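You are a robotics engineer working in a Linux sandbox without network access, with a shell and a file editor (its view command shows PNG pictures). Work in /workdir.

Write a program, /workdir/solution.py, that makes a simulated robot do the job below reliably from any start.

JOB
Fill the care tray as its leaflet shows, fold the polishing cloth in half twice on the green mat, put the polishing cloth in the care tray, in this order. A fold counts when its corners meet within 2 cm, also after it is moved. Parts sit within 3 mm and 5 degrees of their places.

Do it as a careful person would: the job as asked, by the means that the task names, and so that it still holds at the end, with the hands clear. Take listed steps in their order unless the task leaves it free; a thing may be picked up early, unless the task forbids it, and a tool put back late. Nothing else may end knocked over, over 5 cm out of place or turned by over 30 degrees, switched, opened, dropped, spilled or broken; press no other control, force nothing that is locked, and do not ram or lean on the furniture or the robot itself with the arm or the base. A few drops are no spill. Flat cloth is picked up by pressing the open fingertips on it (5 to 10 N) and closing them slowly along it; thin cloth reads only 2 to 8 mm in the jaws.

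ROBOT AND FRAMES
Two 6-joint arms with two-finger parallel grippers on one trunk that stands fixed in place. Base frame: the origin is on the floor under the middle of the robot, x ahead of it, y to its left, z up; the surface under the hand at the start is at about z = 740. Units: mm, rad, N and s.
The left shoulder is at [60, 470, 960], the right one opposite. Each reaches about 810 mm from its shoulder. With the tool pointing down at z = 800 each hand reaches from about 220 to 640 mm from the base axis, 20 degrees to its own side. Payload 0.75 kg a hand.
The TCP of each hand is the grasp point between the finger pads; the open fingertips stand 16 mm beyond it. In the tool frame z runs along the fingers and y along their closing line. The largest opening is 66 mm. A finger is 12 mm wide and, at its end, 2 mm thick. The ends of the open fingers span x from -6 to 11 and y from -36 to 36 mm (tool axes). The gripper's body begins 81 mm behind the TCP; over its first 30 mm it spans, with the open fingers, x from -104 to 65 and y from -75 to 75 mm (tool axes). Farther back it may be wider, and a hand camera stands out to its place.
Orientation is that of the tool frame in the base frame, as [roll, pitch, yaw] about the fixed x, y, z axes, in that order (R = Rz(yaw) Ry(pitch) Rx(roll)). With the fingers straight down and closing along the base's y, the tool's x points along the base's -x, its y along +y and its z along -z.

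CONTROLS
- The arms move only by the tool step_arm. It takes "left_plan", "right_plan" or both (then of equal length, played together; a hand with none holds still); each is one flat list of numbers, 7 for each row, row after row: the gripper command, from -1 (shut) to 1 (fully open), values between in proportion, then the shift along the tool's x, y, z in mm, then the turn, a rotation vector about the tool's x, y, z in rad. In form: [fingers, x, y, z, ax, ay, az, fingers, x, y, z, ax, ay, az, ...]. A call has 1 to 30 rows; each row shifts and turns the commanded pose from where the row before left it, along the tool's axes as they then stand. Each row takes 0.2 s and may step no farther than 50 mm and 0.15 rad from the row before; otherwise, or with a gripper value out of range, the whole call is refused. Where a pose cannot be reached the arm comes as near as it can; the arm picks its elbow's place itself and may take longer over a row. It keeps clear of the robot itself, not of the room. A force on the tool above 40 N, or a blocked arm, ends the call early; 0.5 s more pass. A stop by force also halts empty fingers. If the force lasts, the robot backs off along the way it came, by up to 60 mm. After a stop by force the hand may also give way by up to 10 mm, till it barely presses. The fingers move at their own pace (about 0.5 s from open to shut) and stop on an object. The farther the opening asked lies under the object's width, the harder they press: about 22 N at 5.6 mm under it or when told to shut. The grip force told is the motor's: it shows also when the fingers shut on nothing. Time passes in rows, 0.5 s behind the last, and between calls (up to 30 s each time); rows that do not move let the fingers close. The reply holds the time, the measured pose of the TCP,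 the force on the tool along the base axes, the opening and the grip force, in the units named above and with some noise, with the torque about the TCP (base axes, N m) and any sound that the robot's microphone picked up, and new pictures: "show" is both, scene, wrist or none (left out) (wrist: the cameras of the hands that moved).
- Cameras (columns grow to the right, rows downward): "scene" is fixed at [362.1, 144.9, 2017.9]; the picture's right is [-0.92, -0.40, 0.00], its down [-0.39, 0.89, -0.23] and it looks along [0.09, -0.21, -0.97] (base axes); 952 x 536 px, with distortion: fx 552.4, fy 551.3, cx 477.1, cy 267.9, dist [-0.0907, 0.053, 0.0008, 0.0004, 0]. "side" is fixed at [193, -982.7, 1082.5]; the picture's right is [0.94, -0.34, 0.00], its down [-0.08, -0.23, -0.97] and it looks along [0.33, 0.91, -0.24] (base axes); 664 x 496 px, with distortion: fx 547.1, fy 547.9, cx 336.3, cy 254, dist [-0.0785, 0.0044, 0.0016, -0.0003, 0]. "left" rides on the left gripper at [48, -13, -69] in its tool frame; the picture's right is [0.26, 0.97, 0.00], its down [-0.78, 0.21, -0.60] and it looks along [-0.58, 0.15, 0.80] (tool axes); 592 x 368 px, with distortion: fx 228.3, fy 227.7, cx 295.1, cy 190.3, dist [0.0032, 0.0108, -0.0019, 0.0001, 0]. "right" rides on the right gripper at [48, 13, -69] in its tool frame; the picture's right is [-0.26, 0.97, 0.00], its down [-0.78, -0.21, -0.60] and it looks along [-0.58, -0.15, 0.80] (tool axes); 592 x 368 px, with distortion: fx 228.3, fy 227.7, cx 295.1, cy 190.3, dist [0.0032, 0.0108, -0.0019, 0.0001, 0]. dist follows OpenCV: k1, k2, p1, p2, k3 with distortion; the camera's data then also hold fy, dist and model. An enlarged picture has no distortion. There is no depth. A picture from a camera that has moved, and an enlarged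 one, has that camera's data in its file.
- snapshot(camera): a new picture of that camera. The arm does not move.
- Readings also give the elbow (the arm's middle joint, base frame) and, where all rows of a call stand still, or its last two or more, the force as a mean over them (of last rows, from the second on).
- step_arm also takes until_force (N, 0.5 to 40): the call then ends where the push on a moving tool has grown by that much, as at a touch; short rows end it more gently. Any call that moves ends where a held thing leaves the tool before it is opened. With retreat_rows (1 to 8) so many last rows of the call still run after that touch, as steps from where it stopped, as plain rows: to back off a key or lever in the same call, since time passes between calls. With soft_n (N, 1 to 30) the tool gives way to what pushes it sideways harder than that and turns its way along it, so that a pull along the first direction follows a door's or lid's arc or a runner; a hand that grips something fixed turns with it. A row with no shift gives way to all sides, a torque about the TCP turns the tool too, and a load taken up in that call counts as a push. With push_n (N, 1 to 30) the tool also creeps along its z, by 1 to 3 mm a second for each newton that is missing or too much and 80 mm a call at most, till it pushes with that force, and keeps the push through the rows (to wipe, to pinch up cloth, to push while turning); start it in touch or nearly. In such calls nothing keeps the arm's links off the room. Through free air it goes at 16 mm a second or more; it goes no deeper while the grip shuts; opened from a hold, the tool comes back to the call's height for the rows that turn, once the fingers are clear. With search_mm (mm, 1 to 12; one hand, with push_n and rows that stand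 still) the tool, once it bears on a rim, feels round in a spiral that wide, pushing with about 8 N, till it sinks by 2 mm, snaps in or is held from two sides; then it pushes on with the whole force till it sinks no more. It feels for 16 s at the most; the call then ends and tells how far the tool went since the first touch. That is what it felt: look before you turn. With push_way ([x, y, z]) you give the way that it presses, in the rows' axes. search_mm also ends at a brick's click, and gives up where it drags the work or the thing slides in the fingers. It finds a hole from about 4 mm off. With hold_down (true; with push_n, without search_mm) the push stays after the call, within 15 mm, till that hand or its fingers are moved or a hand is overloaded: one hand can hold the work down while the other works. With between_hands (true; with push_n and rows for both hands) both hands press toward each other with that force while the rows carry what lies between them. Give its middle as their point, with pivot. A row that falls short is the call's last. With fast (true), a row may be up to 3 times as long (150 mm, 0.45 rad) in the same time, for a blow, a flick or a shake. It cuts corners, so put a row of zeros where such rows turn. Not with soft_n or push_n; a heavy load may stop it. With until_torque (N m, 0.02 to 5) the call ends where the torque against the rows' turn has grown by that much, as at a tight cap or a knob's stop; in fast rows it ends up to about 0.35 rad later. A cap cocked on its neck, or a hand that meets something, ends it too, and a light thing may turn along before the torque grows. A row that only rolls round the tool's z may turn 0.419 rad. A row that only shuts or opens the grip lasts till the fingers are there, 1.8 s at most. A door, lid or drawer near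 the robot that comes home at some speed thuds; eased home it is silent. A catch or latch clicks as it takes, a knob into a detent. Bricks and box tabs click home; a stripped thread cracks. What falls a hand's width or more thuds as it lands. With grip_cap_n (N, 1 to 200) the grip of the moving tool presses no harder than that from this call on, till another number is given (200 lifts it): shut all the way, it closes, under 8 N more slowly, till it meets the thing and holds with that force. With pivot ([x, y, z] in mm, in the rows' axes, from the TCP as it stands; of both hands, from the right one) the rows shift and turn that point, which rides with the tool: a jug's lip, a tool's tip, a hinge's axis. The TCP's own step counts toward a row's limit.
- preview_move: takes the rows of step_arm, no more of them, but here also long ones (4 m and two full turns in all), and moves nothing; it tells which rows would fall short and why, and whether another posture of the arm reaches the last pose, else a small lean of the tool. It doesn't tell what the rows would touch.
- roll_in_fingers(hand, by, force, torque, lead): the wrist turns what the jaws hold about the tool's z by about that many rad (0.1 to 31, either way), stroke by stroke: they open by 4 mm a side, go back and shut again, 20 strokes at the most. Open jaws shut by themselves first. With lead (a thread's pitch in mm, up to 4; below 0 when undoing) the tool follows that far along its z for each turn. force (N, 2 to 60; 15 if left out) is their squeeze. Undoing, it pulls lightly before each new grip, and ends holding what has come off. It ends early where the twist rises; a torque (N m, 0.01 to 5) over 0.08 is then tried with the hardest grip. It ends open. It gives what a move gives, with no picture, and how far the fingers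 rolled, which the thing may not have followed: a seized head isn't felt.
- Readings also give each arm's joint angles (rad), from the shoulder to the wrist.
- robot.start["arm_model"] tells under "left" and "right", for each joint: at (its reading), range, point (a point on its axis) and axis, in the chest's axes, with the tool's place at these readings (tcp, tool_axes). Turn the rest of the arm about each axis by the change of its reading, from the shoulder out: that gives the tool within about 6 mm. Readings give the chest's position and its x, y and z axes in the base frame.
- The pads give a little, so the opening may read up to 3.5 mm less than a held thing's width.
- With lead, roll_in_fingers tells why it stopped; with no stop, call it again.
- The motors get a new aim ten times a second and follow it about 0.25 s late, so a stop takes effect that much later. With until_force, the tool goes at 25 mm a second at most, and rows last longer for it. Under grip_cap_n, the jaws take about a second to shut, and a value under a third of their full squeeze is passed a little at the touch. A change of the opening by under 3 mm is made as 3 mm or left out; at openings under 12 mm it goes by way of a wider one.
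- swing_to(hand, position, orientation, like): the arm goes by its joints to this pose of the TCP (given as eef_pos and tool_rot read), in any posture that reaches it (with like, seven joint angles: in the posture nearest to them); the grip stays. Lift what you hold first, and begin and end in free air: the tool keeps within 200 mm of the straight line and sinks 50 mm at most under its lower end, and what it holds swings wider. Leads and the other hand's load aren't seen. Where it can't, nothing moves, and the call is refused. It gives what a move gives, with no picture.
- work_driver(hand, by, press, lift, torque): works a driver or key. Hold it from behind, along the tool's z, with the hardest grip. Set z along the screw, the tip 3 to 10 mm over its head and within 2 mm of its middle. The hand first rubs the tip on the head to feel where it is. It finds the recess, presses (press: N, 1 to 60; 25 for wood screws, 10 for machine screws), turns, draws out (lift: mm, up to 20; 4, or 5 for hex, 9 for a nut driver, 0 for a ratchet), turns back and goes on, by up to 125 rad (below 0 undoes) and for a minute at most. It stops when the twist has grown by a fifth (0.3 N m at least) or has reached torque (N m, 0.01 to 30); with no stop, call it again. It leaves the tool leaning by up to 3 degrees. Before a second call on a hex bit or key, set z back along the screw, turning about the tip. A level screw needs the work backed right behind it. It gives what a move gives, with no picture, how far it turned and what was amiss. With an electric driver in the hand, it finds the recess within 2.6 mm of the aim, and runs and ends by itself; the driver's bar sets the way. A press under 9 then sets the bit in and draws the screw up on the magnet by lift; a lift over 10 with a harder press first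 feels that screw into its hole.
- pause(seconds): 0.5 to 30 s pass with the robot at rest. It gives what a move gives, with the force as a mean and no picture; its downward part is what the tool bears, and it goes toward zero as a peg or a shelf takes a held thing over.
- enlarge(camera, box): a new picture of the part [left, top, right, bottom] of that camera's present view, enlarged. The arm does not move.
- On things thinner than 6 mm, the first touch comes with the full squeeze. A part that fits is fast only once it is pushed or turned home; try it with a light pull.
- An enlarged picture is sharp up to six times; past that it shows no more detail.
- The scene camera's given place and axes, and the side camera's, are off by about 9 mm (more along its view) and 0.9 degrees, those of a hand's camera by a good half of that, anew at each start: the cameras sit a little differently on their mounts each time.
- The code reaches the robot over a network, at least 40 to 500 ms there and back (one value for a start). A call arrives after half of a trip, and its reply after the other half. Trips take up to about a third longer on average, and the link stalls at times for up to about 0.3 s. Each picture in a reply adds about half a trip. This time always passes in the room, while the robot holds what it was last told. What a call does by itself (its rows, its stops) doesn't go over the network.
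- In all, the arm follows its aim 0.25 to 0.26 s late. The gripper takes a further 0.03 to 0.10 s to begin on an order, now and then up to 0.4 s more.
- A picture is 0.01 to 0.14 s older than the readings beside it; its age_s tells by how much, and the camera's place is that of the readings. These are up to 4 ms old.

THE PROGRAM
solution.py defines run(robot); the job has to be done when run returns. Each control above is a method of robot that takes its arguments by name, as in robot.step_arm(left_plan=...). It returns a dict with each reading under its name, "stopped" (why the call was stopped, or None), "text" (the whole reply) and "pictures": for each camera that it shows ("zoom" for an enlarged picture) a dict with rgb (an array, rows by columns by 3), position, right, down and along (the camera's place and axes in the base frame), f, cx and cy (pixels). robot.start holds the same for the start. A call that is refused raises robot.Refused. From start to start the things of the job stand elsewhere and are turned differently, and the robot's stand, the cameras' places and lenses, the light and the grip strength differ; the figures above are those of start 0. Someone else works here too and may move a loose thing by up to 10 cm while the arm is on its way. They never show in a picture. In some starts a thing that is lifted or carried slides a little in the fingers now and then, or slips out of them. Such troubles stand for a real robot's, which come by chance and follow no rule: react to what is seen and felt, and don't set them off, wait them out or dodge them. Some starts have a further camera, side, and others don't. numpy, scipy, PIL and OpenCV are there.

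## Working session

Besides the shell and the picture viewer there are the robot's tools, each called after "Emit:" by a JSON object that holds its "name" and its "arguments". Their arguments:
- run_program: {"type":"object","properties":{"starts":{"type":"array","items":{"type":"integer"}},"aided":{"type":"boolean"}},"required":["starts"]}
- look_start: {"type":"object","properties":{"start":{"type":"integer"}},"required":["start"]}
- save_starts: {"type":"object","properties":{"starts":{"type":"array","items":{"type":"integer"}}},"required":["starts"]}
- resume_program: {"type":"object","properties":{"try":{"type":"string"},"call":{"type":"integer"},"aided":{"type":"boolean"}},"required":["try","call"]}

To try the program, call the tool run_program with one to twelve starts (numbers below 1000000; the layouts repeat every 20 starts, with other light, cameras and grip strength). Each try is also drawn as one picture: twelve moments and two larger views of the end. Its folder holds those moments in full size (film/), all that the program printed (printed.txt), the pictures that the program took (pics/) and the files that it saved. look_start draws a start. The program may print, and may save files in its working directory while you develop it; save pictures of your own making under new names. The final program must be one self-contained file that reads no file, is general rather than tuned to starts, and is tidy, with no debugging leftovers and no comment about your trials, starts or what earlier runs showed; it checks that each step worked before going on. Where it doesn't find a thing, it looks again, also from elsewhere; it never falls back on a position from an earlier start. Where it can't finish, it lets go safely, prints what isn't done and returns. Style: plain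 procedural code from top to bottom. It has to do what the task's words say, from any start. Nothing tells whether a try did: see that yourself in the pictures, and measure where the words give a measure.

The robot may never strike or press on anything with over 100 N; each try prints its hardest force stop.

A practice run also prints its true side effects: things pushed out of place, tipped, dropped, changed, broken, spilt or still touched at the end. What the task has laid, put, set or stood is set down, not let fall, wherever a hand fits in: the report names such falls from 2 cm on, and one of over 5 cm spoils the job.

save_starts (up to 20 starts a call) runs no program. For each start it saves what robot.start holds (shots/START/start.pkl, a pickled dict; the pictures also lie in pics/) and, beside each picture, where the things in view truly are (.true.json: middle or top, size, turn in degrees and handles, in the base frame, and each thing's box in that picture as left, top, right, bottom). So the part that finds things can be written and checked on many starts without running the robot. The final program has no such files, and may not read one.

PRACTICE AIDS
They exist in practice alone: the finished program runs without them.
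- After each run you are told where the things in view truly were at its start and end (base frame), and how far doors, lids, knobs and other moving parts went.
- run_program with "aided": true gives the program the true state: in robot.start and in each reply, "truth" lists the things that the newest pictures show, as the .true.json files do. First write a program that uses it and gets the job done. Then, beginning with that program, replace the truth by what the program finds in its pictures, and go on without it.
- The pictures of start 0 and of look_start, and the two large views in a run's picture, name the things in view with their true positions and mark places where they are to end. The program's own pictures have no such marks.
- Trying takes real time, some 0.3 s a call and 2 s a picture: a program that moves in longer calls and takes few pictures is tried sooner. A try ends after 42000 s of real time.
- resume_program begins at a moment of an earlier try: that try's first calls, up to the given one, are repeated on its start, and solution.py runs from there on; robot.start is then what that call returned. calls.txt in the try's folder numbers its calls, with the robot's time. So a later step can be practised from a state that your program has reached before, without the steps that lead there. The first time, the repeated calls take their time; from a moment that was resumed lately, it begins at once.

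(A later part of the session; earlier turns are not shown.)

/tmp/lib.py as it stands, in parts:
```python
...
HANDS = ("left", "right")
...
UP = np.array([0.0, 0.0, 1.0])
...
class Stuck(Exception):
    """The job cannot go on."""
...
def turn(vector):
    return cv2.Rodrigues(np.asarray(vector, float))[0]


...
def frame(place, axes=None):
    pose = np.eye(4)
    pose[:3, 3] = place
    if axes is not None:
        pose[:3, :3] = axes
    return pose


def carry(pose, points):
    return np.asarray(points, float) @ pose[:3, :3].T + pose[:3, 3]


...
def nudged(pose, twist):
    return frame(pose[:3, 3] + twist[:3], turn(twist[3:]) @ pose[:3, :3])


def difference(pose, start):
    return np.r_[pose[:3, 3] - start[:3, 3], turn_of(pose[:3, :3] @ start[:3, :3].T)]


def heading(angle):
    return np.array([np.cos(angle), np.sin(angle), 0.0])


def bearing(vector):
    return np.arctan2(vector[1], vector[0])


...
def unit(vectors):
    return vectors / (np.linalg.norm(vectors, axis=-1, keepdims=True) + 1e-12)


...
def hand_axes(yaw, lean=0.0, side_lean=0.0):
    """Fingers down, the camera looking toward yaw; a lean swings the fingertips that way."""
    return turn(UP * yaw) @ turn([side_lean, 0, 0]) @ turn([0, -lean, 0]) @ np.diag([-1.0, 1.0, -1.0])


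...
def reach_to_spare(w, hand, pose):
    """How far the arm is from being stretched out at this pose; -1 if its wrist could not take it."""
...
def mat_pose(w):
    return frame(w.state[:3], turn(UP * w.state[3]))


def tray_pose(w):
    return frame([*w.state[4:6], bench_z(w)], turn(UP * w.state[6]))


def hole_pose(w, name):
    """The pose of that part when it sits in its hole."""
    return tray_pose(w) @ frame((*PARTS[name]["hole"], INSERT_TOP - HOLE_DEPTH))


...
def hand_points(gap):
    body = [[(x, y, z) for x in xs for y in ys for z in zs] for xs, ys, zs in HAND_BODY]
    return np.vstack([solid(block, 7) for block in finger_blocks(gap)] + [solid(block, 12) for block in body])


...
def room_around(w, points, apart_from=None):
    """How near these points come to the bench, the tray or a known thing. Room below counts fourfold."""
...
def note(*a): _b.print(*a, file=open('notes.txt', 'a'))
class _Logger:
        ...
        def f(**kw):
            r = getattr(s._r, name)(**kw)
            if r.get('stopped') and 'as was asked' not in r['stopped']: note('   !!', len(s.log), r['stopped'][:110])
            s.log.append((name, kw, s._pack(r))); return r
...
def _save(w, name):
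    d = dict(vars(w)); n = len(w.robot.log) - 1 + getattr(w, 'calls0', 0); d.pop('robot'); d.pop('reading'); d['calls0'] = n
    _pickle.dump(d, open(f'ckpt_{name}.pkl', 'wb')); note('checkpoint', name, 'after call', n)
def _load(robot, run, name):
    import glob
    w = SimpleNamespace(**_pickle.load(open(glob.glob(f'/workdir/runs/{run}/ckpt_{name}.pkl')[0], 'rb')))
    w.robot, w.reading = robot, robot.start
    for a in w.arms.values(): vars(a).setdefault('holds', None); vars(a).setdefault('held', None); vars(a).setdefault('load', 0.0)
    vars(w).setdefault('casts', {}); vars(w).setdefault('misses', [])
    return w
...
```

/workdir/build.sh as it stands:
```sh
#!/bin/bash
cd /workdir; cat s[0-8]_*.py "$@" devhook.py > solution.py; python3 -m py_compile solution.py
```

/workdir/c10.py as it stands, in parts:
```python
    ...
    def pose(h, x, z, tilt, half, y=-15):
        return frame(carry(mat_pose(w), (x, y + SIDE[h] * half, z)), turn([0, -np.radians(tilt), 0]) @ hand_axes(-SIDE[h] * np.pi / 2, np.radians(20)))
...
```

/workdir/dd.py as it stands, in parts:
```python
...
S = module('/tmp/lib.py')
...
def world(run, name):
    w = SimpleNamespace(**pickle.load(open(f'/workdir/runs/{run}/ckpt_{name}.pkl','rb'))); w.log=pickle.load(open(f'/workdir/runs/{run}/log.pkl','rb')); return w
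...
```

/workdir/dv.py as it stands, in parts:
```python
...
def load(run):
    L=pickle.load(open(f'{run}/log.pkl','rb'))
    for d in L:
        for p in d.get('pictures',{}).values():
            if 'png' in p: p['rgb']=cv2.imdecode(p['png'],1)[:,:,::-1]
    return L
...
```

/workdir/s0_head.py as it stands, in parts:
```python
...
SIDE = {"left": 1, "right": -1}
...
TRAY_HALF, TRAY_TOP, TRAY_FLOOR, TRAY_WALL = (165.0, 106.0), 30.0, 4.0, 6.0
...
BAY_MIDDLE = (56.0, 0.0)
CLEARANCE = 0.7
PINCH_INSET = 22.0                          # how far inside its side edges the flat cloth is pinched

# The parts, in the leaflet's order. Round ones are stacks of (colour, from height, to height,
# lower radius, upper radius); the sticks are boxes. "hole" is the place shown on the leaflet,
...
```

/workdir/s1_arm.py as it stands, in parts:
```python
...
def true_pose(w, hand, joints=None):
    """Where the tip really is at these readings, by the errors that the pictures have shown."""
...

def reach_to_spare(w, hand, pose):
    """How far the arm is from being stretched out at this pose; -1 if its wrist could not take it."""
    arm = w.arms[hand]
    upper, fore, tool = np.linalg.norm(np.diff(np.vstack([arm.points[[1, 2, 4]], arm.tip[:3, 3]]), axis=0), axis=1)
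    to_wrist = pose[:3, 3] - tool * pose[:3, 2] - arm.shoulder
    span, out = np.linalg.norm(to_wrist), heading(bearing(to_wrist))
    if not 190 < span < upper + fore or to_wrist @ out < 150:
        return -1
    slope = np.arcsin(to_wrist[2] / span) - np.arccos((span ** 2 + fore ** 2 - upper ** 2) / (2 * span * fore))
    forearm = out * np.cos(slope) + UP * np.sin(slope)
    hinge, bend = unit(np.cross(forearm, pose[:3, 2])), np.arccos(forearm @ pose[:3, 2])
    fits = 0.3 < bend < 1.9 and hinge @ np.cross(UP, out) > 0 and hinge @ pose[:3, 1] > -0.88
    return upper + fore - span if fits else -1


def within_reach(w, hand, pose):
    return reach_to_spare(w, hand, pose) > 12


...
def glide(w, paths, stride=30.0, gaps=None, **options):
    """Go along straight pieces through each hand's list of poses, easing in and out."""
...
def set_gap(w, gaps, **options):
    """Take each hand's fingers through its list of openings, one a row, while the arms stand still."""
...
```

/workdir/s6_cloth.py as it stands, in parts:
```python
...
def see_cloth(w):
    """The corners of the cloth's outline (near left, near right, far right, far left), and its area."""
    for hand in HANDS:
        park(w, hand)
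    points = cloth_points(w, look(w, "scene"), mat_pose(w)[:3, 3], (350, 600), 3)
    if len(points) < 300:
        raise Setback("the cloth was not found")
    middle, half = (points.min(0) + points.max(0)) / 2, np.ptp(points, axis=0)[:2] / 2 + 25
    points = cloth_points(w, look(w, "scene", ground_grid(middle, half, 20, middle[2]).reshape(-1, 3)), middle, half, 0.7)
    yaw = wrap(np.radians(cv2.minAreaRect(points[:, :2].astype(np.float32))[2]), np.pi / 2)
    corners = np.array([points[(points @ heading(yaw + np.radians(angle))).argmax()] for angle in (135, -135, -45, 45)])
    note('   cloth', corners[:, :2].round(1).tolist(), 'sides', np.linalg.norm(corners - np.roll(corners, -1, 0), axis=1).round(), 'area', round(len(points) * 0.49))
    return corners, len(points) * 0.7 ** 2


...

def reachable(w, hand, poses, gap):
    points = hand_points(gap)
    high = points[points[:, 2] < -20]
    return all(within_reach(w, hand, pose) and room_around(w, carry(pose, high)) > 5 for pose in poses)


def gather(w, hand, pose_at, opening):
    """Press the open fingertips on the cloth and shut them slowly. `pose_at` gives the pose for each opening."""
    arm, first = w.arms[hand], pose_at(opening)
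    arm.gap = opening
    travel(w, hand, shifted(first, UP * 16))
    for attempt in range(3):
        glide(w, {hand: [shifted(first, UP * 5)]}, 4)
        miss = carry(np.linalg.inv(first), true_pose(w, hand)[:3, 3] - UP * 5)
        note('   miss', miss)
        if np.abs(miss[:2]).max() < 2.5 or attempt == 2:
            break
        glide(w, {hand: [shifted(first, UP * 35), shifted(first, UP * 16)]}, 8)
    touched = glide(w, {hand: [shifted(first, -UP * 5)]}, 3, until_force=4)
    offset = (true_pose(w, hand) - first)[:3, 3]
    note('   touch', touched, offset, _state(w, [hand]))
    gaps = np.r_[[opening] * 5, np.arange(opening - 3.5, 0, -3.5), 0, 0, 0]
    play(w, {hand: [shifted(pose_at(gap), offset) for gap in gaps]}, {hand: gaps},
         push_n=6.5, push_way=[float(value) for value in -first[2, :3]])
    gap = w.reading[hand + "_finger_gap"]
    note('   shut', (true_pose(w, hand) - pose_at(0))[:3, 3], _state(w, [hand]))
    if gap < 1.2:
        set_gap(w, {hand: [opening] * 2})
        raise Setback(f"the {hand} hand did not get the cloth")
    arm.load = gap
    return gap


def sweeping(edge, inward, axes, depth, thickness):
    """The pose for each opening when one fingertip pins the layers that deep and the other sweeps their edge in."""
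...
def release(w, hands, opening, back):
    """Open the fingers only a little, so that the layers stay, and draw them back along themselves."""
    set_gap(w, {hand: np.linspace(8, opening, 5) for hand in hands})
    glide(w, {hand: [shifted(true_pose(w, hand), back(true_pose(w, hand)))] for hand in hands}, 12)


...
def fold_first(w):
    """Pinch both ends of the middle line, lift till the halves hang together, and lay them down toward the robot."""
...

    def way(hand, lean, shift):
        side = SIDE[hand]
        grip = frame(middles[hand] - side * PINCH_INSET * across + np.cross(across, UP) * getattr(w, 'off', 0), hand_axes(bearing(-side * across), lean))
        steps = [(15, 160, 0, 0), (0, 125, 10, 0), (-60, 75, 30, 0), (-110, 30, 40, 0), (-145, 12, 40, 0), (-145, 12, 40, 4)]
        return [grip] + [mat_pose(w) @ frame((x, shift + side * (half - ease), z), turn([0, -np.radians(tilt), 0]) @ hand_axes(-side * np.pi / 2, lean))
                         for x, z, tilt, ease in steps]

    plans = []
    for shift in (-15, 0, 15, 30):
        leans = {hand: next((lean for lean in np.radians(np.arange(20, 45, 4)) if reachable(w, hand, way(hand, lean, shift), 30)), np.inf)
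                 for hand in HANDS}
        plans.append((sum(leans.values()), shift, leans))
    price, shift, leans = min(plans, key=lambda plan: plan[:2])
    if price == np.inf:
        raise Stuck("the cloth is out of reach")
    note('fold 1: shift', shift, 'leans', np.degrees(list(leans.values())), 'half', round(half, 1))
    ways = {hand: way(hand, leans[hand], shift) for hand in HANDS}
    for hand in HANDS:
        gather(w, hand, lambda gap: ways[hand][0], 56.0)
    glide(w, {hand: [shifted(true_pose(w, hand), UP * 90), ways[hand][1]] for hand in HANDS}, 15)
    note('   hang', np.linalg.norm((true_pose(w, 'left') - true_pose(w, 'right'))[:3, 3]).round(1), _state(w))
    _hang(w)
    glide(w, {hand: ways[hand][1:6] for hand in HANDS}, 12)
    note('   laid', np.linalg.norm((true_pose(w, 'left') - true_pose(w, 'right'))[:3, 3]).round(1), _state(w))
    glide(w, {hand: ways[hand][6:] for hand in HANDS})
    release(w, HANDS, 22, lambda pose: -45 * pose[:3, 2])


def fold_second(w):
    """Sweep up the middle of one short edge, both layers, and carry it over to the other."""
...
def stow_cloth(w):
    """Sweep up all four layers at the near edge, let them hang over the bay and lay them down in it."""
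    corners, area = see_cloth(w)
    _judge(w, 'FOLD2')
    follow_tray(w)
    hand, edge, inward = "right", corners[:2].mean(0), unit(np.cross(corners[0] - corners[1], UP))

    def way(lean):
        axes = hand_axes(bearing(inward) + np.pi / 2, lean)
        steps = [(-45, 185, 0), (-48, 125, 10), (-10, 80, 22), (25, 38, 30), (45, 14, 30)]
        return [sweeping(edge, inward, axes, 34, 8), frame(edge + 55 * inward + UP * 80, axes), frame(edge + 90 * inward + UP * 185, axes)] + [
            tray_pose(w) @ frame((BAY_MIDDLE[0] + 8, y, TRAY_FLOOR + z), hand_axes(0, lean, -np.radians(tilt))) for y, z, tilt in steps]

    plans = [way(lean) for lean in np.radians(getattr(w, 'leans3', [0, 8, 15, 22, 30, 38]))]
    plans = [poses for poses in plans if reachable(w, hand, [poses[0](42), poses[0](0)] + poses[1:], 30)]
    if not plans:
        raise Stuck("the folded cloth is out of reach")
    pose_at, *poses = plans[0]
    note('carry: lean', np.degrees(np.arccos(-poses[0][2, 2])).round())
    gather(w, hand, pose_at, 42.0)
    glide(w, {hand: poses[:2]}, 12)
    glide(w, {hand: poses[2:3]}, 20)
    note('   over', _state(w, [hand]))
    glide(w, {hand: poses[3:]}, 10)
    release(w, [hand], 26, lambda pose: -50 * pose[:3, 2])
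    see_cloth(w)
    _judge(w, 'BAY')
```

Emit:
{"name": "run_program", "arguments": {"starts": [12], "aided": true}}

```text
start 12: the program ran to its end; ended at 103 s after 52 calls; force stops 0; side effects: none; picture: runs/033_start12/film.png
truly, at the start (base frame, mm): polish tin middle [421.0, 244.0, 758.0], turned 155.0 degrees; oil bottle middle [331.0, 229.0, 784.0], turned -67.0 degrees; wax brush middle [479.0, 377.0, 781.0], turned -111.0 degrees; beech touch up pen middle [500.0, 220.0, 792.0], turned -90.0 degrees; white touch up pen middle [500.0, 300.0, 792.0], turned -90.0 degrees; beech filler stick middle [665.0, 277.0, 770.0], turned -81.0 degrees; white filler stick middle [698.0, 192.0, 770.0], turned -148.0 degrees; polishing cloth middle [475.0, -19.0, 744.0], its own corners [[323.0, 108.0, 743.0], [340.0, -169.0, 743.0], [626.0, -137.0, 743.0], [611.0, 118.0, 743.0]], 94% lying open; green mat top [470.0, -15.0, 742.0], turned -90.0 degrees; care tray top [526.0, -320.0, 744.0], turned -90.0 degrees; care tray middle [470.0, -320.0, 755.0], turned -90.0 degrees; small drawer box middle [570.0, 580.0, 762.0], turned -90.0 degrees
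truly, at the end (base frame, mm): polish tin middle [421.0, 244.0, 758.0], turned 155.0 degrees; oil bottle middle [331.0, 229.0, 784.0], turned -67.0 degrees; wax brush middle [479.0, 377.0, 781.0], turned -111.0 degrees; beech touch up pen middle [500.0, 220.0, 792.0], turned -90.0 degrees; white touch up pen middle [500.0, 300.0, 792.0], turned -90.0 degrees; beech filler stick middle [665.0, 277.0, 770.0], turned -81.0 degrees; white filler stick middle [698.0, 192.0, 770.0], turned -148.0 degrees; polishing cloth middle [475.0, -19.0, 744.0], its own corners [[323.0, 108.0, 743.0], [340.0, -169.0, 743.0], [626.0, -137.0, 743.0], [611.0, 118.0, 743.0]], 94% lying open; green mat top [470.0, -15.0, 742.0], turned -90.0 degrees; care tray top [526.0, -320.0, 744.0], turned -90.0 degrees; riser side middle [365.0, -630.0, 780.0], turned 90.0 degrees; riser divider middle [435.0, -630.0, 780.0], turned 90.0 degrees; riser side middle [505.0, -630.0, 780.0], turned 90.0 degrees; care tray middle [470.0, -320.0, 755.0], turned -90.0 degrees; small drawer box middle [570.0, 580.0, 762.0], turned -90.0 degrees
Traceback (most recent call last):
  File "solution.py", line 1620, in run
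    try: _run(lg)
         ~~~~^^^^
  File "solution.py", line 1591, in run
    fold_first(w); _save(w, 'fold1')
    ~~~~~~~~~~^^^
  File "solution.py", line 1517, in fold_first
    raise Stuck("the cloth is out of reach")
<run_path>.Stuck: the cloth is out of reach
cpu 3.2
```

```bash
cd /workdir && cat runs/033*/notes.txt runs/033*/printed.txt | cut -c1-200
```

```text
checkpoint survey after call 50
   cloth [[327.1, 101.8], [343.2, -173.3], [628.8, -143.9], [615.5, 112.3]] sides [276. 287. 257. 289.] area 77672
Traceback (most recent call last):
  File "solution.py", line 1620, in run
    try: _run(lg)
         ~~~~^^^^
  File "solution.py", line 1591, in run
    fold_first(w); _save(w, 'fold1')
    ~~~~~~~~~~^^^
  File "solution.py", line 1517, in fold_first
    raise Stuck("the cloth is out of reach")
<run_path>.Stuck: the cloth is out of reach
cpu 3.2
```

```bash
cd /workdir && cat > d16.py <<'E'
from dd import *
w=world('033_start12','survey'); w.reading=w.log[50][2]
def rep(w,hand,poses,gap):
    pts=S.hand_points(gap); high=pts[pts[:,2]<-20]
    print(hand,[(round(S.reach_to_spare(w,hand,p)),round(S.room_around(w,S.carry(p,high)))) for p in poses]); return False
S.reachable=rep; S.note=print
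S.see_cloth=lambda w:(np.array([[327.1, 101.8,744], [343.2, -173.3,744], [628.8, -143.9,744], [615.5, 112.3,744]]),0)
try: S.fold_first(w)
except S.Stuck: pass
E
python3 d16.py | awk 'NR%7==1||NR%7==4'
```

```text
left [(92, 84), (59, 268), (107, 246), (-1, 247), (-1, 101), (-1, 29), (-1, 29)]
left [(117, 69), (85, 283), (132, 278), (-1, 278), (-1, 89), (-1, 17), (-1, 17)]
right [(104, 23), (97, 108), (149, 73), (-1, 42), (-1, 12), (-1, 18), (-1, 18)]
right [(121, 5), (120, 95), (170, 54), (-1, 28), (-1, -3), (-1, 5), (-1, 5)]
left [(92, 84), (67, 272), (116, 261), (-1, 262), (-1, 101), (-1, 29), (-1, 29)]
left [(117, 69), (93, 292), (140, 293), (-1, 290), (-1, 89), (-1, 17), (-1, 17)]
right [(104, 23), (90, 114), (141, 73), (-1, 50), (-1, 17), (-1, 18), (-1, 18)]
right [(121, 5), (114, 95), (163, 61), (-1, 41), (-1, 3), (-1, 5), (-1, 5)]
left [(92, 84), (75, 276), (125, 276), (-1, 277), (-1, 101), (-1, 29), (-1, 29)]
left [(117, 69), (100, 307), (147, 308), (-1, 290), (-1, 89), (-1, 17), (-1, 17)]
right [(104, 23), (83, 114), (133, 81), (-1, 58), (-1, 17), (-1, 18), (-1, 18)]
right [(121, 5), (108, 95), (156, 69), (-1, 43), (-1, 2), (-1, 5), (-1, 5)]
left [(92, 84), (82, 291), (133, 291), (-1, 292), (-1, 101), (-1, 29), (-1, 29)]
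left [(117, 69), (106, 322), (155, 323), (-1, 290), (-1, 89), (-1, 17), (-1, 17)]
right [(104, 23), (75, 114), (124, 92), (-1, 59), (-1, 17), (-1, 18), (-1, 19)]
right [(121, 5), (101, 100), (148, 78), (-1, 43), (-1, 7), (-1, 7), (-1, 10)]
```

```bash
cd /workdir && python3 - <<'E'
import pickle,numpy as np
np.set_printoptions(precision=2,suppress=True,linewidth=170)
L=pickle.load(open('runs/022_start12/log.pkl','rb'))
print(np.array(L[0][2]['arm_model']['left']['range']).T if 'arm_model' in L[0][2] else '')
for n,kw,r in L[:9]:
    if 'left_eef_pos' in r: print(n,np.array(r['left_eef_pos']),np.array(r['left_joint angles']),np.array(r['right_joint angles']))
L=pickle.load(open('runs/033_start12/log.pkl','rb')); print(np.array(L[0][2]['arm_model']['left']['range']).T)
E
```

```text
[[-3.05 -1.82  0.    0.03 -3.05 -1.83 -3.05]
 [ 3.05  1.22  0.    3.11  3.05  2.2   3.05]]
start [493.2  92.4 919.6] [ 0.62  0.7   0.    1.01  0.3   1.26 -1.12] [ 0.49  0.55  0.    1.28  0.45  1.16 -1.11]
step_arm [492.2  95.9 912.6] [ 0.61  0.71  0.    1.02  0.3   1.26 -1.13] [ 0.48  0.55  0.    1.29  0.46  1.15 -1.13]
step_arm [488.3  97.1 908.1] [ 0.61  0.7   0.    1.04  0.31  1.25 -1.14] [ 0.48  0.54  0.    1.3   0.45  1.14 -1.14]
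step_arm [486.8  98.4 912.5] [ 0.61  0.69  0.    1.06  0.31  1.25 -1.15] [ 0.48  0.53  0.    1.32  0.47  1.14 -1.15]
step_arm [329.8 101.3 773.1] [ 1.13  0.55  0.    2.16 -2.07  0.52  1.3 ] [ 1.01  0.48  0.    2.38 -2.3   0.57  1.76]
step_arm [328.  100.9 766.7] [ 1.14  0.57  0.    2.15 -2.06  0.52  1.31] [ 1.02  0.49  0.    2.37 -2.26  0.55  1.72]
step_arm [336.6 106.6 767.7] [ 1.12  0.57  0.    2.15 -2.05  0.54  1.31] [ 1.    0.49  0.    2.37 -2.27  0.56  1.73]
[[-3.05 -1.82  0.    0.03 -3.05 -1.83 -3.05]
 [ 3.05  1.22  0.    3.11  3.05  2.2   3.05]]
```

```bash
cd /workdir && python3 - <<'E'
s=open('s1_arm.py').read()
s=s.replace('''def reach_to_spare(w, hand, pose):
    """How far the arm is from being stretched out at this pose; -1 if its wrist could not take it."""''','''def reach_to_spare(w, hand, pose, twisted=False):
    """How far the arm is from being stretched out at this pose; -1 if its wrist could not take it.

    The forearm may roll by more than a right angle only if `twisted` allows it."""''')
s=s.replace('''    fits = 0.3 < bend < 1.9 and hinge @ np.cross(UP, out) > 0 and hinge @ pose[:3, 1] > -0.88
''','''    least_bend, least_hinge = (0.2, -0.9) if twisted else (0.3, 0)
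    fits = least_bend < bend < 1.9 and hinge @ np.cross(UP, out) > least_hinge and hinge @ pose[:3, 1] > -0.88
''')
open('s1_arm.py','w').write(s)
s=open('s6_cloth.py').read()
a=s.index('def reachable'); b=s.index('def gather')
s=s[:a]+'''def can_follow(w, hand, poses, gap):
    """Whether the arm can pass through these poses with the hand's body clear of everything."""
    points = hand_points(gap)
    body = points[points[:, 2] < -20]
    way = [nudged(a, difference(b, a) * share) for a, b in zip(poses, poses[1:]) for share in np.linspace(0, 1, 8)]
    return (within_reach(w, hand, poses[0]) and all(reach_to_spare(w, hand, pose, True) > 12 for pose in way)
            and all(room_around(w, carry(pose, body)) > 7 for pose in way[::2]))


'''+s[b:]
s=s.replace('reachable(','can_follow(')
s=s.replace('''(-145, 12, 40, 0), (-145, 12, 40, 4)]
        return [grip] + [mat_pose(w) @ frame((x, shift + side * (half - ease), z), turn([0, -np.radians(tilt), 0]) @ hand_axes(-side * np.pi / 2, lean))
                         for x, z, tilt, ease in steps]

    plans = []
    for shift in (-15, 0, 15, 30):
        leans = {hand: next((lean for lean in np.radians(np.arange(20, 45, 4)) if can_follow(w, hand, way(hand, lean, shift), 30)), np.inf)
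                 for hand in HANDS}
        plans.append((sum(leans.values()), shift, leans))
    price, shift, leans = min(plans, key=lambda plan: plan[:2])
    if price == np.inf:
        raise Stuck("the cloth is out of reach")
    note('fold 1: shift', shift, 'leans', np.degrees(list(leans.values())), 'half', round(half, 1))
    ways = {hand: way(hand, leans[hand], shift) for hand in HANDS}
''','''(-145, 12, 40, 0), (-145, 12, 40, 4), (-150, 130, 0, -10)]
        poses = [mat_pose(w) @ frame((x, shift + side * (half - ease), z), turn([0, -np.radians(tilt), 0]) @ hand_axes(-side * np.pi / 2, lean))
                 for x, z, tilt, ease in steps]
        return [grip] + poses[:-1] + [poses[-2] @ frame(UP * -45), poses[-1]]

    plans = []
    for shift in (-15, 0, 15, 30):
        leans = [[lean for lean in range(8, 45, 4) if can_follow(w, hand, way(hand, np.radians(lean), shift), 30)] for hand in HANDS]
        plans += [(abs(left - 20) + abs(right - 20) + shift / 10, shift, (left, right))
                  for left in leans[0] for right in leans[1] if left + right >= 32]
    if not plans:
        raise Stuck("the cloth is out of reach")
    _, shift, leans = min(plans)
    note('fold 1: shift', shift, 'leans', leans, 'half', round(half, 1))
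    ways = {hand: way(hand, np.radians(lean), shift) for hand, lean in zip(HANDS, leans)}
''')
s=s.replace('''    glide(w, {hand: ways[hand][6:] for hand in HANDS})
    release(w, HANDS, 22, lambda pose: -45 * pose[:3, 2])
''','''    glide(w, {hand: ways[hand][6:7] for hand in HANDS})
    set_gap(w, {hand: np.linspace(8, 22, 4) for hand in HANDS})
    glide(w, {hand: [true_pose(w, hand) @ frame(UP * -45), ways[hand][-1]] for hand in HANDS}, 15)
''')
open('s6_cloth.py','w').write(s)
E
cat > d16.py <<'E'
from dd import *
import time
w=world('033_start12','survey'); w.reading=w.log[50][2]
class Done(Exception): pass
def stop(*a): raise Done
S.gather=stop; S._judge=lambda *a:0; S.follow_tray=lambda *a:0
out=[]
S.note=lambda *a:out.append(' '.join(map(str,a)))
flat=np.array([[-150,130,3.6],[-133,-147,3.6],[153,-115,3.6],[138,140,3.6]])
for mx,my in ((520,-115),(470,-115),(420,-115),(470,-65),(520,-65),(420,-15),(470,-15),(520,-15),(420,35),(470,35),(520,35),(420,85),(470,85),(520,85)):
  for dx,dy in ((0,0),(20,-35),(20,35))[:3 if mx==520 else 1]:
    w.state[[0,1,3,4,5,6]]=mx,my,0,mx,my-305,0; w.parts={n:S.hole_pose(w,n) for n in S.PARTS}; out.clear(); t=time.time()
    def tr(f,C):
        S.see_cloth=lambda w:(S.carry(S.mat_pose(w),C),0)
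        try: f(w)
        except Done: return True
        except S.Stuck: out.append('STUCK')
    if tr(S.fold_first,flat+[dx,dy,0]):
        sh=int(out[-1].split()[3])
        if tr(S.fold_second,np.array([[-152,sh+142,3.6],[-152,sh-142,3.6],[-24,sh-144,3.6],[-24,sh+144,3.6]])):
            a,b=(144,5) if 'right' in out[-1] else (-5,-144)
            tr(S.stow_cloth,np.array([[-152,sh+a,3.6],[-152,sh+b,3.6],[-24,sh+b,3.6],[-24,sh+a,3.6]]))
    print(mx,my,dx,dy,' | '.join(out),round(time.time()-t,1))
E
python3 d16.py
```

```text
520 -115 0 0 STUCK 0.6
520 -115 20 -35 STUCK 0.6
520 -115 20 35 STUCK 0.6
470 -115 0 0 fold 1: shift 30 leans (20, 12) half 127.0 | fold 2: right lean 0.0 | carry: lean 8.0 1.0
420 -115 0 0 fold 1: shift 15 leans (20, 12) half 127.0 | fold 2: right lean 0.0 | carry: lean 0.0 1.2
470 -65 0 0 fold 1: shift -15 leans (20, 12) half 127.0 | fold 2: right lean 0.0 | carry: lean 8.0 1.1
520 -65 0 0 fold 1: shift 15 leans (20, 12) half 127.0 | fold 2: right lean 0.0 | STUCK 0.8
520 -65 20 -35 STUCK 0.6
520 -65 20 35 fold 1: shift 15 leans (20, 12) half 127.0 | fold 2: right lean 0.0 | STUCK 0.9
420 -15 0 0 fold 1: shift -15 leans (20, 16) half 127.0 | fold 2: right lean 0.0 | STUCK 1.3
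470 -15 0 0 fold 1: shift -15 leans (20, 12) half 127.0 | fold 2: right lean 0.0 | STUCK 1.2
520 -15 0 0 fold 1: shift 15 leans (16, 16) half 127.0 | fold 2: right lean 22.0 | STUCK 1.0
520 -15 20 -35 fold 1: shift 15 leans (16, 16) half 127.0 | fold 2: right lean 22.0 | STUCK 0.9
520 -15 20 35 fold 1: shift 15 leans (16, 16) half 127.0 | fold 2: right lean 22.0 | STUCK 0.9
420 35 0 0 fold 1: shift -15 leans (16, 20) half 127.0 | fold 2: right lean 0.0 | STUCK 1.2
470 35 0 0 fold 1: shift -15 leans (16, 16) half 127.0 | fold 2: left lean 0.0 | carry: lean 0.0 1.2
520 35 0 0 fold 1: shift 15 leans (12, 20) half 127.0 | fold 2: left lean 0.0 | STUCK 0.9
520 35 20 -35 fold 1: shift 15 leans (12, 20) half 127.0 | fold 2: left lean 0.0 | STUCK 1.0
520 35 20 35 STUCK 0.7
420 85 0 0 fold 1: shift -15 leans (12, 20) half 127.0 | fold 2: left lean 0.0 | carry: lean 0.0 1.2
470 85 0 0 fold 1: shift -15 leans (12, 20) half 127.0 | fold 2: left lean 0.0 | STUCK 1.0
520 85 0 0 STUCK 0.6
520 85 20 -35 STUCK 0.6
520 85 20 35 STUCK 0.6
```

```bash
cd /workdir && cat > d17.py <<'E'
from dd import *
import sys
w=world('033_start12','survey'); w.reading=w.log[50][2]
S._judge=lambda *a:0; S.follow_tray=lambda *a:0; S.note=lambda *a:0
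def info(w,hand,pose):
    arm=w.arms[hand]; UP=S.UP
    upper, fore, tool = np.linalg.norm(np.diff(np.vstack([arm.points[[1, 2, 4]], arm.tip[:3, 3]]), axis=0), axis=1)
    to_wrist = pose[:3, 3] - tool * pose[:3, 2] - arm.shoulder
    span, out = np.linalg.norm(to_wrist), S.heading(S.bearing(to_wrist))
    slope = np.arcsin(to_wrist[2] / span) - np.arccos(min(1,(span ** 2 + fore ** 2 - upper ** 2) / (2 * span * fore)))
    forearm = out * np.cos(slope) + UP * np.sin(slope)
    hinge, bend = S.unit(np.cross(forearm, pose[:3, 2])), np.arccos(forearm @ pose[:3, 2])
    return upper+fore-span,bend,hinge@np.cross(UP,out),hinge@pose[:3,1]
def rep(w,hand,poses,gap):
    pts=S.hand_points(gap); high=pts[pts[:,2]<-20]
    way = [S.nudged(a, S.difference(b, a) * share) for a, b in zip(poses, poses[1:]) for share in np.linspace(0, 1, 8)]
    I=np.array([info(w,hand,p) for p in way]); R=np.array([S.room_around(w,S.carry(p,high)) for p in way])
    print(hand,'lean',round(np.degrees(np.arccos(-poses[0][2,2]))),'first',np.array(info(w,hand,poses[0])).round(2),'min',I.min(0).round(2),(I.argmin(0)/8).round(1),'maxbend',I[:,1].max().round(2),'room',R.min().round(),R.argmin()/8); return False
S.can_follow=rep
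mx,my=int(sys.argv[1]),int(sys.argv[2]); w.state[[0,1,3,4,5,6]]=mx,my,0,mx,my-305,0; w.parts={n:S.hole_pose(w,n) for n in S.PARTS}
flat=np.array([[-150,130,3.6],[-133,-147,3.6],[153,-115,3.6],[138,140,3.6]]); sh=0; a,b=(144,5) if my<10 else (-5,-144)
f,C={'1':(S.fold_first,flat),'3':(S.stow_cloth,np.array([[-152,sh+a,3.6],[-152,sh+b,3.6],[-24,sh+b,3.6],[-24,sh+a,3.6]]))}[sys.argv[3]]
S.see_cloth=lambda w:(S.carry(S.mat_pose(w),C),0)
try: f(w)
except S.Stuck: pass
E
python3 d17.py 520 -115 1 | tail -20; echo; python3 d17.py 520 -15 3; echo;  python3 d17.py 420 -15 3;  echo;  python3 d17.py 520 35 3
```

```text
left lean 8 first [-27.37   1.46   1.     0.74] min [-32.46   0.57   0.34   0.66] [0.9 3.6 4.9 0.9] maxbend 1.72 room 38.0 4.875
left lean 12 first [-16.49   1.41   0.99   0.72] min [-22.69   0.47   0.2    0.64] [0.9 3.6 4.9 1.6] maxbend 1.68 room 35.0 4.875
left lean 16 first [-5.96  1.36  0.98  0.7 ] min [-13.01   0.37   0.01   0.61] [0.9 3.5 4.9 1.6] maxbend 1.64 room 32.0 4.875
left lean 20 first [4.15 1.19 0.97 0.66] min [-3.48  0.27 -0.23  0.48] [0.9 3.5 4.9 4.9] maxbend 1.59 room 29.0 4.875
left lean 24 first [13.76  1.05  0.94  0.59] min [ 5.85  0.17 -0.5   0.23] [0.9 3.4 4.9 4.9] maxbend 1.42 room 25.0 4.875
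left lean 28 first [22.81  0.95  0.91  0.52] min [14.91  0.08 -0.74 -0.04] [0.9 3.2 4.9 4.9] maxbend 1.3 room 21.0 4.875
left lean 32 first [31.23  0.87  0.86  0.43] min [23.66  0.03 -0.99 -0.98] [0.9 3.2 3.4 3.2] maxbend 1.21 room 17.0 4.875
left lean 36 first [38.94  0.8   0.79  0.32] min [32.03  0.12 -1.   -0.99] [0.9 3.1 3.6 3.2] maxbend 1.14 room 13.0 4.875
left lean 40 first [45.87  0.76  0.7   0.2 ] min [39.96  0.22 -1.   -0.99] [1.  3.1 4.5 3.1] maxbend 1.08 room 8.0 4.875
left lean 44 first [51.97  0.73  0.59  0.06] min [47.4   0.32 -1.   -1.  ] [0.9 3.  5.9 3.1] maxbend 1.04 room -7.0 4.875
right lean 8 first [88.22  0.97  0.99  0.28] min [57.19  0.27 -0.48  0.28] [1.  3.2 4.9 0. ] maxbend 1.35 room 26.0 4.25
right lean 12 first [93.38  0.93  0.97  0.2 ] min [63.91  0.18 -0.67  0.09] [0.9 3.2 4.9 4.9] maxbend 1.3 room 22.0 4.25
right lean 16 first [98.05  0.91  0.94  0.11] min [70.5   0.08 -0.83 -0.1 ] [0.9 3.2 4.5 4.9] maxbend 1.26 room 18.0 4.25
right lean 20 first [102.21   0.89   0.91   0.02] min [76.92  0.02 -1.   -0.72] [0.9 3.1 3.2 3.1] maxbend 1.22 room 14.0 4.25
right lean 24 first [105.82   0.88   0.86  -0.07] min [83.12  0.12 -1.   -1.  ] [1.  3.1 3.8 3.1] maxbend 1.18 room 11.0 4.125
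right lean 28 first [108.85   0.88   0.81  -0.17] min [89.07  0.21 -1.   -1.  ] [0.9 7.4 5.6 3.1] maxbend 1.16 room 7.0 4.25
right lean 32 first [111.28   0.89   0.75  -0.26] min [94.73  0.31 -0.99 -1.  ] [0.9 3.  5.9 3.1] maxbend 1.14 room 3.0 4.25
right lean 36 first [113.08   0.91   0.68  -0.34] min [100.07   0.41  -0.96  -1.  ] [0.9 2.9 5.9 3.1] maxbend 1.12 room -1.0 4.125
right lean 40 first [114.23   0.94   0.62  -0.42] min [105.04   0.51  -0.92  -1.  ] [0.9 2.9 5.9 2.9] maxbend 1.12 room -3.0 0.0
right lean 44 first [114.73   0.97   0.55  -0.49] min [109.61   0.6   -0.86  -1.  ] [1.  2.8 5.9 3. ] maxbend 1.12 room -7.0 4.25

right lean 11 first [6.81 1.33 0.98 0.9 ] min [-81.56   1.25   0.9    0.8 ] [2.9 0.9 6.9 2.9] maxbend 1.87 room 6.0 7.875
right lean 14 first [32.97  1.01  0.99  0.89] min [-58.13   0.95   0.86   0.79] [2.9 0.9 6.9 2.9] maxbend 1.74 room 4.0 7.875
right lean 19 first [54.75  0.8   1.    0.86] min [-37.47   0.73   0.81   0.74] [2.9 1.  6.9 7.9] maxbend 1.65 room 3.0 7.875
right lean 24 first [75.    0.61  1.    0.79] min [-17.     0.53   0.74   0.65] [2.9 0.9 6.9 7.9] maxbend 1.55 room 2.0 7.875
right lean 32 first [95.64  0.42  0.94  0.59] min [5.74 0.34 0.61 0.5 ] [2.9 0.9 6.9 7.9] maxbend 1.31 room -0.0 7.875
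right lean 39 first [112.86   0.31   0.62   0.08] min [27.25  0.22  0.4   0.02] [2.9 0.9 7.  0.9] maxbend 1.07 room 0.0 7.875

right lean 11 first [46.56  1.11  0.98  0.97] min [-28.93   1.08   0.9    0.7 ] [2.9 0.9 6.9 7.9] maxbend 1.86 room 6.0 7.875
right lean 14 first [74.75  0.86  0.99  0.97] min [-3.48  0.83  0.85  0.63] [2.9 0.9 6.9 7.9] maxbend 1.75 room 4.0 7.875
right lean 19 first [98.52  0.66  0.99  0.96] min [19.1   0.62  0.79  0.54] [2.9 1.  6.9 7.9] maxbend 1.4 room 3.0 7.875
right lean 24 first [120.92   0.46   1.     0.93] min [41.62  0.42  0.69  0.42] [2.9 0.9 7.  7.9] maxbend 1.18 room 2.0 7.875
right lean 32 first [144.14   0.24   0.98   0.79] min [66.83  0.19  0.53  0.23] [2.9 0.9 6.9 7.9] maxbend 0.97 room -0.0 7.875
right lean 39 first [163.98   0.13   0.19  -0.27] min [90.89  0.05 -0.41 -0.81] [2.9 0.9 0.9 0.9] maxbend 0.85 room 0.0 7.875

right lean 11 first [92.22  0.91  0.98  0.9 ] min [-26.01   0.85   0.9    0.73] [7.9 0.9 6.9 2.9] maxbend 1.87 room 6.0 7.875
right lean 14 first [116.86   0.7    0.99   0.86] min [-0.78  0.64  0.87  0.71] [7.9 0.9 7.9 2.6] maxbend 1.72 room 4.0 7.875
right lean 19 first [137.09   0.53   1.     0.78] min [21.47  0.46  0.83  0.65] [7.9 1.  6.9 1.9] maxbend 1.39 room 3.0 7.875
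right lean 24 first [155.55   0.39   0.97   0.59] min [43.53  0.29  0.77  0.54] [7.9 0.9 6.9 1.8] maxbend 1.22 room 2.0 7.875
right lean 32 first [173.82   0.29   0.67   0.04] min [68.03  0.18  0.66 -0.04] [7.9 0.9 6.9 0.9] maxbend 1.07 room -0.0 7.875
right lean 39 first [188.35   0.33   0.06  -0.62] min [90.05  0.27 -0.18 -0.82] [2.9 0.9 0.9 0.9] maxbend 0.96 room 0.0 7.875
```

```bash
cd /workdir && python3 - <<'E'
s=open('s6_cloth.py').read()
a=s.index('    def way(hand, lean, shift):'); b=s.index("    for hand in HANDS:\n        gather(w, hand, lambda gap")
s=s[:a]+'''    def way(hand, shift, first_lean, last_lean):
        side = SIDE[hand]
        grip = frame(middles[hand] - side * PINCH_INSET * across + np.cross(across, UP) * getattr(w, 'off', 0), hand_axes(bearing(-side * across), np.radians(first_lean)))
        poses = [mat_pose(w) @ frame((x, shift + side * (half - ease), z), turn([0, -np.radians(tilt), 0]) @ hand_axes(
            -side * np.pi / 2, np.radians(np.interp(x, (-60, 10), (last_lean, first_lean))))) for x, z, tilt, ease in FIRST_FOLD]
        return [grip] + poses[:-1] + [poses[-2] @ frame(UP * -45), poses[-1]]

    def best_way(hand, shift):
        leans = sorted((abs(first - 20) + abs(last - 20) + abs(first - last), first, last) for first in range(16, 45, 4) for last in range(4, 29, 4))
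        ways = ((price, way(hand, shift, first, last)) for price, first, last in leans)
        return next(((price, poses) for price, poses in ways if can_follow(w, hand, poses, 30)), (np.inf, None))

    plans = {shift: {hand: best_way(hand, shift) for hand in HANDS} for shift in (-15, 0, 15, 30)}
    shift = min(plans, key=lambda shift: sum(price for price, _ in plans[shift].values()) + abs(shift) / 4)
    ways = {hand: poses for hand, (_, poses) in plans[shift].items()}
    if None in ways.values():
        raise Stuck("the cloth is out of reach")
    note('fold 1: shift', shift, 'leans', [round(np.degrees(np.arcsin(abs(ways[h][k][1, 2])))) for h in HANDS for k in (1, -1)], 'half', round(half, 1))
'''+s[b:]
s=s.replace('''        steps = [(-45, 185, 0), (-48, 125, 10), (-10, 80, 22), (25, 38, 30), (45, 14, 30)]
        return [sweeping(edge, inward, axes, 34, 8), frame(edge + 55 * inward + UP * 80, axes), frame(edge + 90 * inward + UP * 185, axes)] + [
            tray_pose(w) @ frame((BAY_MIDDLE[0] + 8, y, TRAY_FLOOR + z), hand_axes(0, lean, -np.radians(tilt))) for y, z, tilt in steps]
''','''        steps = [(-62, 175, 0), (-65, 125, 10), (-22, 80, 22), (15, 38, 30), (35, 14, 30)]
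        lifts = [frame(edge + 45 * inward + (0, y, z), axes) for y, z in ((-10, 80), (-55, 170))]
        return [sweeping(edge, inward, axes, 34, 8)] + lifts + [
            tray_pose(w) @ frame((BAY_MIDDLE[0] + 8, y, TRAY_FLOOR + z), hand_axes(0, lean, -np.radians(tilt))) for y, z, tilt in steps]
''')
s=s.replace("[poses[0](42), poses[0](0)] + poses[1:], 30)","[poses[0](42), poses[0](0)] + poses[1:], 26)")
open('s6_cloth.py','w').write(s)
s=open('s0_head.py').read()
s=s.replace("is pinched\n","is pinched\nFIRST_FOLD = [(10, 155, 0, 0), (0, 125, 10, 0), (-60, 75, 30, 0), (-110, 30, 40, 0), (-145, 12, 40, 0), (-145, 12, 40, 4), (-150, 130, 0, -10)]\n")
open('s0_head.py','w').write(s)
E
python3 d16.py
```

```text
520 -115 0 0 fold 1: shift 30 leans [28, 20, 16, 8] half 127.0 | fold 2: right lean 0.0 | carry: lean 0.0 1.4
520 -115 20 -35 fold 1: shift 0 leans [44, 20, 16, 8] half 127.0 | fold 2: right lean 0.0 | carry: lean 0.0 1.7
520 -115 20 35 fold 1: shift 30 leans [28, 20, 16, 8] half 127.0 | fold 2: right lean 0.0 | carry: lean 0.0 1.5
470 -115 0 0 fold 1: shift 30 leans [20, 20, 16, 12] half 127.0 | fold 2: right lean 0.0 | carry: lean 0.0 0.8
420 -115 0 0 fold 1: shift 15 leans [20, 20, 16, 12] half 127.0 | fold 2: right lean 0.0 | carry: lean 0.0 0.7
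470 -65 0 0 fold 1: shift 0 leans [20, 20, 16, 12] half 127.0 | fold 2: right lean 0.0 | carry: lean 0.0 0.6
520 -65 0 0 fold 1: shift 0 leans [20, 20, 16, 12] half 127.0 | fold 2: right lean 0.0 | carry: lean 0.0 0.7
520 -65 20 -35 fold 1: shift 0 leans [28, 20, 16, 12] half 127.0 | fold 2: right lean 0.0 | carry: lean 0.0 1.0
520 -65 20 35 fold 1: shift 0 leans [20, 20, 16, 12] half 127.0 | fold 2: right lean 0.0 | carry: lean 0.0 0.7
420 -15 0 0 fold 1: shift 0 leans [20, 20, 16, 16] half 127.0 | fold 2: right lean 0.0 | carry: lean 0.0 0.5
470 -15 0 0 fold 1: shift 0 leans [16, 16, 16, 16] half 127.0 | fold 2: right lean 0.0 | carry: lean 8.0 0.5
520 -15 0 0 fold 1: shift 15 leans [16, 16, 16, 16] half 127.0 | fold 2: right lean 22.0 | carry: lean 22.0 0.6
520 -15 20 -35 fold 1: shift 15 leans [16, 16, 16, 16] half 127.0 | fold 2: right lean 22.0 | carry: lean 22.0 0.6
520 -15 20 35 fold 1: shift 15 leans [16, 16, 16, 16] half 127.0 | fold 2: right lean 22.0 | carry: lean 22.0 0.6
420 35 0 0 fold 1: shift 0 leans [16, 16, 20, 20] half 127.0 | fold 2: left lean 0.0 | carry: lean 0.0 0.5
470 35 0 0 fold 1: shift 0 leans [16, 12, 20, 20] half 127.0 | fold 2: left lean 0.0 | carry: lean 0.0 0.5
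520 35 0 0 fold 1: shift 15 leans [16, 12, 20, 20] half 127.0 | fold 2: left lean 0.0 | carry: lean 15.0 0.6
520 35 20 -35 fold 1: shift 15 leans [16, 12, 20, 20] half 127.0 | fold 2: left lean 0.0 | carry: lean 15.0 0.6
520 35 20 35 fold 1: shift 15 leans [16, 12, 32, 20] half 127.0 | fold 2: left lean 0.0 | carry: lean 15.0 1.1
420 85 0 0 fold 1: shift 0 leans [16, 12, 20, 20] half 127.0 | fold 2: left lean 0.0 | carry: lean 0.0 0.7
470 85 0 0 fold 1: shift 0 leans [16, 12, 20, 20] half 127.0 | fold 2: left lean 0.0 | carry: lean 8.0 0.7
520 85 0 0 fold 1: shift -15 leans [16, 12, 28, 20] half 127.0 | fold 2: left lean 0.0 | carry: lean 22.0 1.7
520 85 20 -35 fold 1: shift -15 leans [16, 12, 24, 20] half 127.0 | fold 2: left lean 0.0 | carry: lean 22.0 1.3
520 85 20 35 STUCK 1.6
```

```bash
cd /workdir && cat > q2.py <<'E'

def run(robot):
    w = _load(robot, '033_start12', 'survey')
    fold_first(w); _save(w, 'fold1')
    fold_second(w); _save(w, 'fold2')
    stow_cloth(w)
E
./build.sh q2.py; cat > nn.sh <<'E'
#!/bin/bash
# notes of the newest run (all its starts), filtered by an optional pattern
cd /workdir; n=$(ls runs | tail -1 | cut -d_ -f1); for d in runs/${2:-$n}_*; do echo "== $d"; grep -E "${1:-.}" $d/notes.txt | cut -c1-190; grep -E "Error|Stuck|Setback|not done" $d/printed.txt | cut -c1-160; done
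E
chmod +x nn.sh
```

```text
(no output)
```

Emit:
{"name": "resume_program", "arguments": {"try": "033_start12", "call": 50, "aided": true}}

```text
start 12: the program ran to its end; ended at 240 s after 47 calls; force stops 0; side effects: none; picture: runs/034_start12/film.png
truly, at the start (base frame, mm): polish tin middle [421.0, 244.0, 758.0], turned 155.0 degrees; oil bottle middle [331.0, 229.0, 784.0], turned -67.0 degrees; wax brush middle [479.0, 377.0, 781.0], turned -111.0 degrees; beech touch up pen middle [500.0, 220.0, 792.0], turned -90.0 degrees; white touch up pen middle [500.0, 300.0, 792.0], turned -90.0 degrees; beech filler stick middle [665.0, 277.0, 770.0], turned -81.0 degrees; white filler stick middle [698.0, 192.0, 770.0], turned -148.0 degrees; polishing cloth middle [475.0, -19.0, 744.0], its own corners [[323.0, 108.0, 743.0], [340.0, -169.0, 743.0], [626.0, -137.0, 743.0], [611.0, 118.0, 743.0]], 94% lying open; green mat top [470.0, -15.0, 742.0], turned -90.0 degrees; care tray top [526.0, -320.0, 744.0], turned -90.0 degrees; care tray middle [470.0, -320.0, 755.0], turned -90.0 degrees; small drawer box middle [570.0, 580.0, 762.0], turned -90.0 degrees
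truly, at the end (base frame, mm): polish tin middle [421.0, 244.0, 758.0], turned 155.0 degrees; oil bottle middle [331.0, 229.0, 784.0], turned -67.0 degrees; wax brush middle [479.0, 377.0, 781.0], turned -111.0 degrees; beech touch up pen middle [500.0, 220.0, 792.0], turned -90.0 degrees; white touch up pen middle [500.0, 300.0, 792.0], turned -90.0 degrees; beech filler stick middle [665.0, 277.0, 770.0], turned -81.0 degrees; white filler stick middle [698.0, 192.0, 770.0], turned -148.0 degrees; polishing cloth middle [521.0, -337.0, 754.0], its own corners [[578.0, -363.0, 745.0], [528.0, -412.0, 750.0], [603.0, -398.0, 757.0], [574.0, -370.0, 745.0]], 25% lying open; green mat top [470.0, -15.0, 742.0], turned -90.0 degrees; care tray top [526.0, -320.0, 744.0], turned -90.0 degrees; riser side middle [365.0, -630.0, 780.0], turned 90.0 degrees; riser divider middle [435.0, -630.0, 780.0], turned 90.0 degrees; riser side middle [505.0, -630.0, 780.0], turned 90.0 degrees; care tray middle [470.0, -320.0, 755.0], turned -90.0 degrees; small drawer box middle [570.0, 580.0, 762.0], turned -90.0 degrees
cpu 3.0
```

```bash
cd /workdir && ./nn.sh
```

```text
== runs/034_start12
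   cloth [[327.8, 102.5], [343.2, -173.3], [628.1, -144.6], [615.5, 112.3]] sides [276. 286. 257. 288.] area 77654
fold 1: shift 0 leans [16, 16, 16, 16] half 126.6
   miss [-0.76  1.56 -1.66]
   touch True [ 2.49 -2.42  3.  ] l: p[475.3  83.  746.3] F[-0.3  0.8  4.4] gap 56.5 1.1
   shut [  7.29 -10.05   2.99] l: p[480.1  75.4 746.3] F[-1.8  1.3  7.7] gap 2.2 11.6
   miss [-1.07 -3.85 -2.34]
   miss [-0.9  -2.16 -0.56]
   touch True [1.2  0.08 2.85] r: p[ 485.7 -136.9  746.2] F[-1.2 -1.6  1.3] gap 56.2 0.1
   shut [6.53 3.66 2.72] r: p[ 491.1 -133.3  746.1] F[ 0.4 -1.   7.7] gap 3.2 18.3
   hang 242.2 l: p[478.5  98.5 891.8] F[ 0.7 -1.9 -2.4] gap 2.2 11.3 r: p[ 481.2 -143.5  885.6] F[ 1.6  3.  -2.1] gap 3.2 17.9
   HANG near, far [np.float64(132.0), np.float64(134.0), np.float64(113.0), np.float64(119.0)]
   laid 245.5 l: p[332.1 104.7 755.2] F[ 0.5 -5.5  1. ] gap 2.2 10.9 r: p[ 326.9 -140.8  754.4] F[0.3 5.2 0.9] gap 3.2 17.8
checkpoint fold1 after call 68
   cloth [[313.5, 125.8], [326.1, -162.6], [442.3, -167.5], [458.4, 119.5]] sides [289. 116. 287. 145.] area 39807
FOLD1 gaps 4 7 [-1, -3, -2] [-6, -3, -2] at [[458.0, 121.0], [444.0, -166.0]] top 773.0
fold 2: right lean 0.0
   miss [-0.28 -1.55  0.62]
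   touch True [1.62 0.11 1.65] r: p[ 386.4 -154.9  745.1] F[-1.  -0.7  1.7] gap 35.6 0.0
   shut [14.27  7.28  5.42] r: p[ 399.9 -132.7  749.8] F[-1.4 -3.1  7.4] gap 2.5 22.8
   laid [ 0.9  -1.97 -0.4 ] r: p[400.4 104.6 762.9] F[-4.9 -5.3  1. ] gap 2.5 23.1
down worst 66 NR-NL [-49, -38, 15] FR-FL [-13, -24, 26] NL-FL [-1, -3, -2] NR-FR [-37, -17, -13] top 779.0
checkpoint fold2 after call 81
   cloth [[313.8, 126.0], [308.9, -9.8], [451.0, -18.2], [446.1, 136.5]] sides [136. 142. 155. 133.] area 21272
FOLD2 worst 40 NR-NL [-24, -8, 31] FR-FL [-14, 16, 11] NL-FL [-1, -3, -2] NR-FR [-11, -27, 18] top 774.0
carry: lean 8.0
   miss [ 1.09 -0.59  1.37]
   touch True [1.83 1.15 3.62] r: p[326.6  58.8 749.4] F[-1.2 -2.4  2.7] gap 42.8 0.0
   shut [-0.22 17.62  1.05] r: p[342.3  74.6 749.9] F[-2.  -3.4  9. ] gap 3.6 23.2
   over r: p[ 536.1 -388.9  916.8] F[-3.8 -0.5 -0.8] gap 2.5 22.4
   cloth [[473.3, -264.2], [439.0, -402.8], [609.1, -409.1], [570.6, -275.4]] sides [143. 170. 139.  98.] area 19947
BAY worst 77 NR-NL [-50, -49, 5] FR-FL [29, -28, 12] NL-FL [4, 7, 0] NR-FR [-75, -13, -7] top 790.0
   hull in bay [[-91.0, -70.0], [78.0, -78.0], [72.0, 15.0], [-55.0, 65.0]]
```

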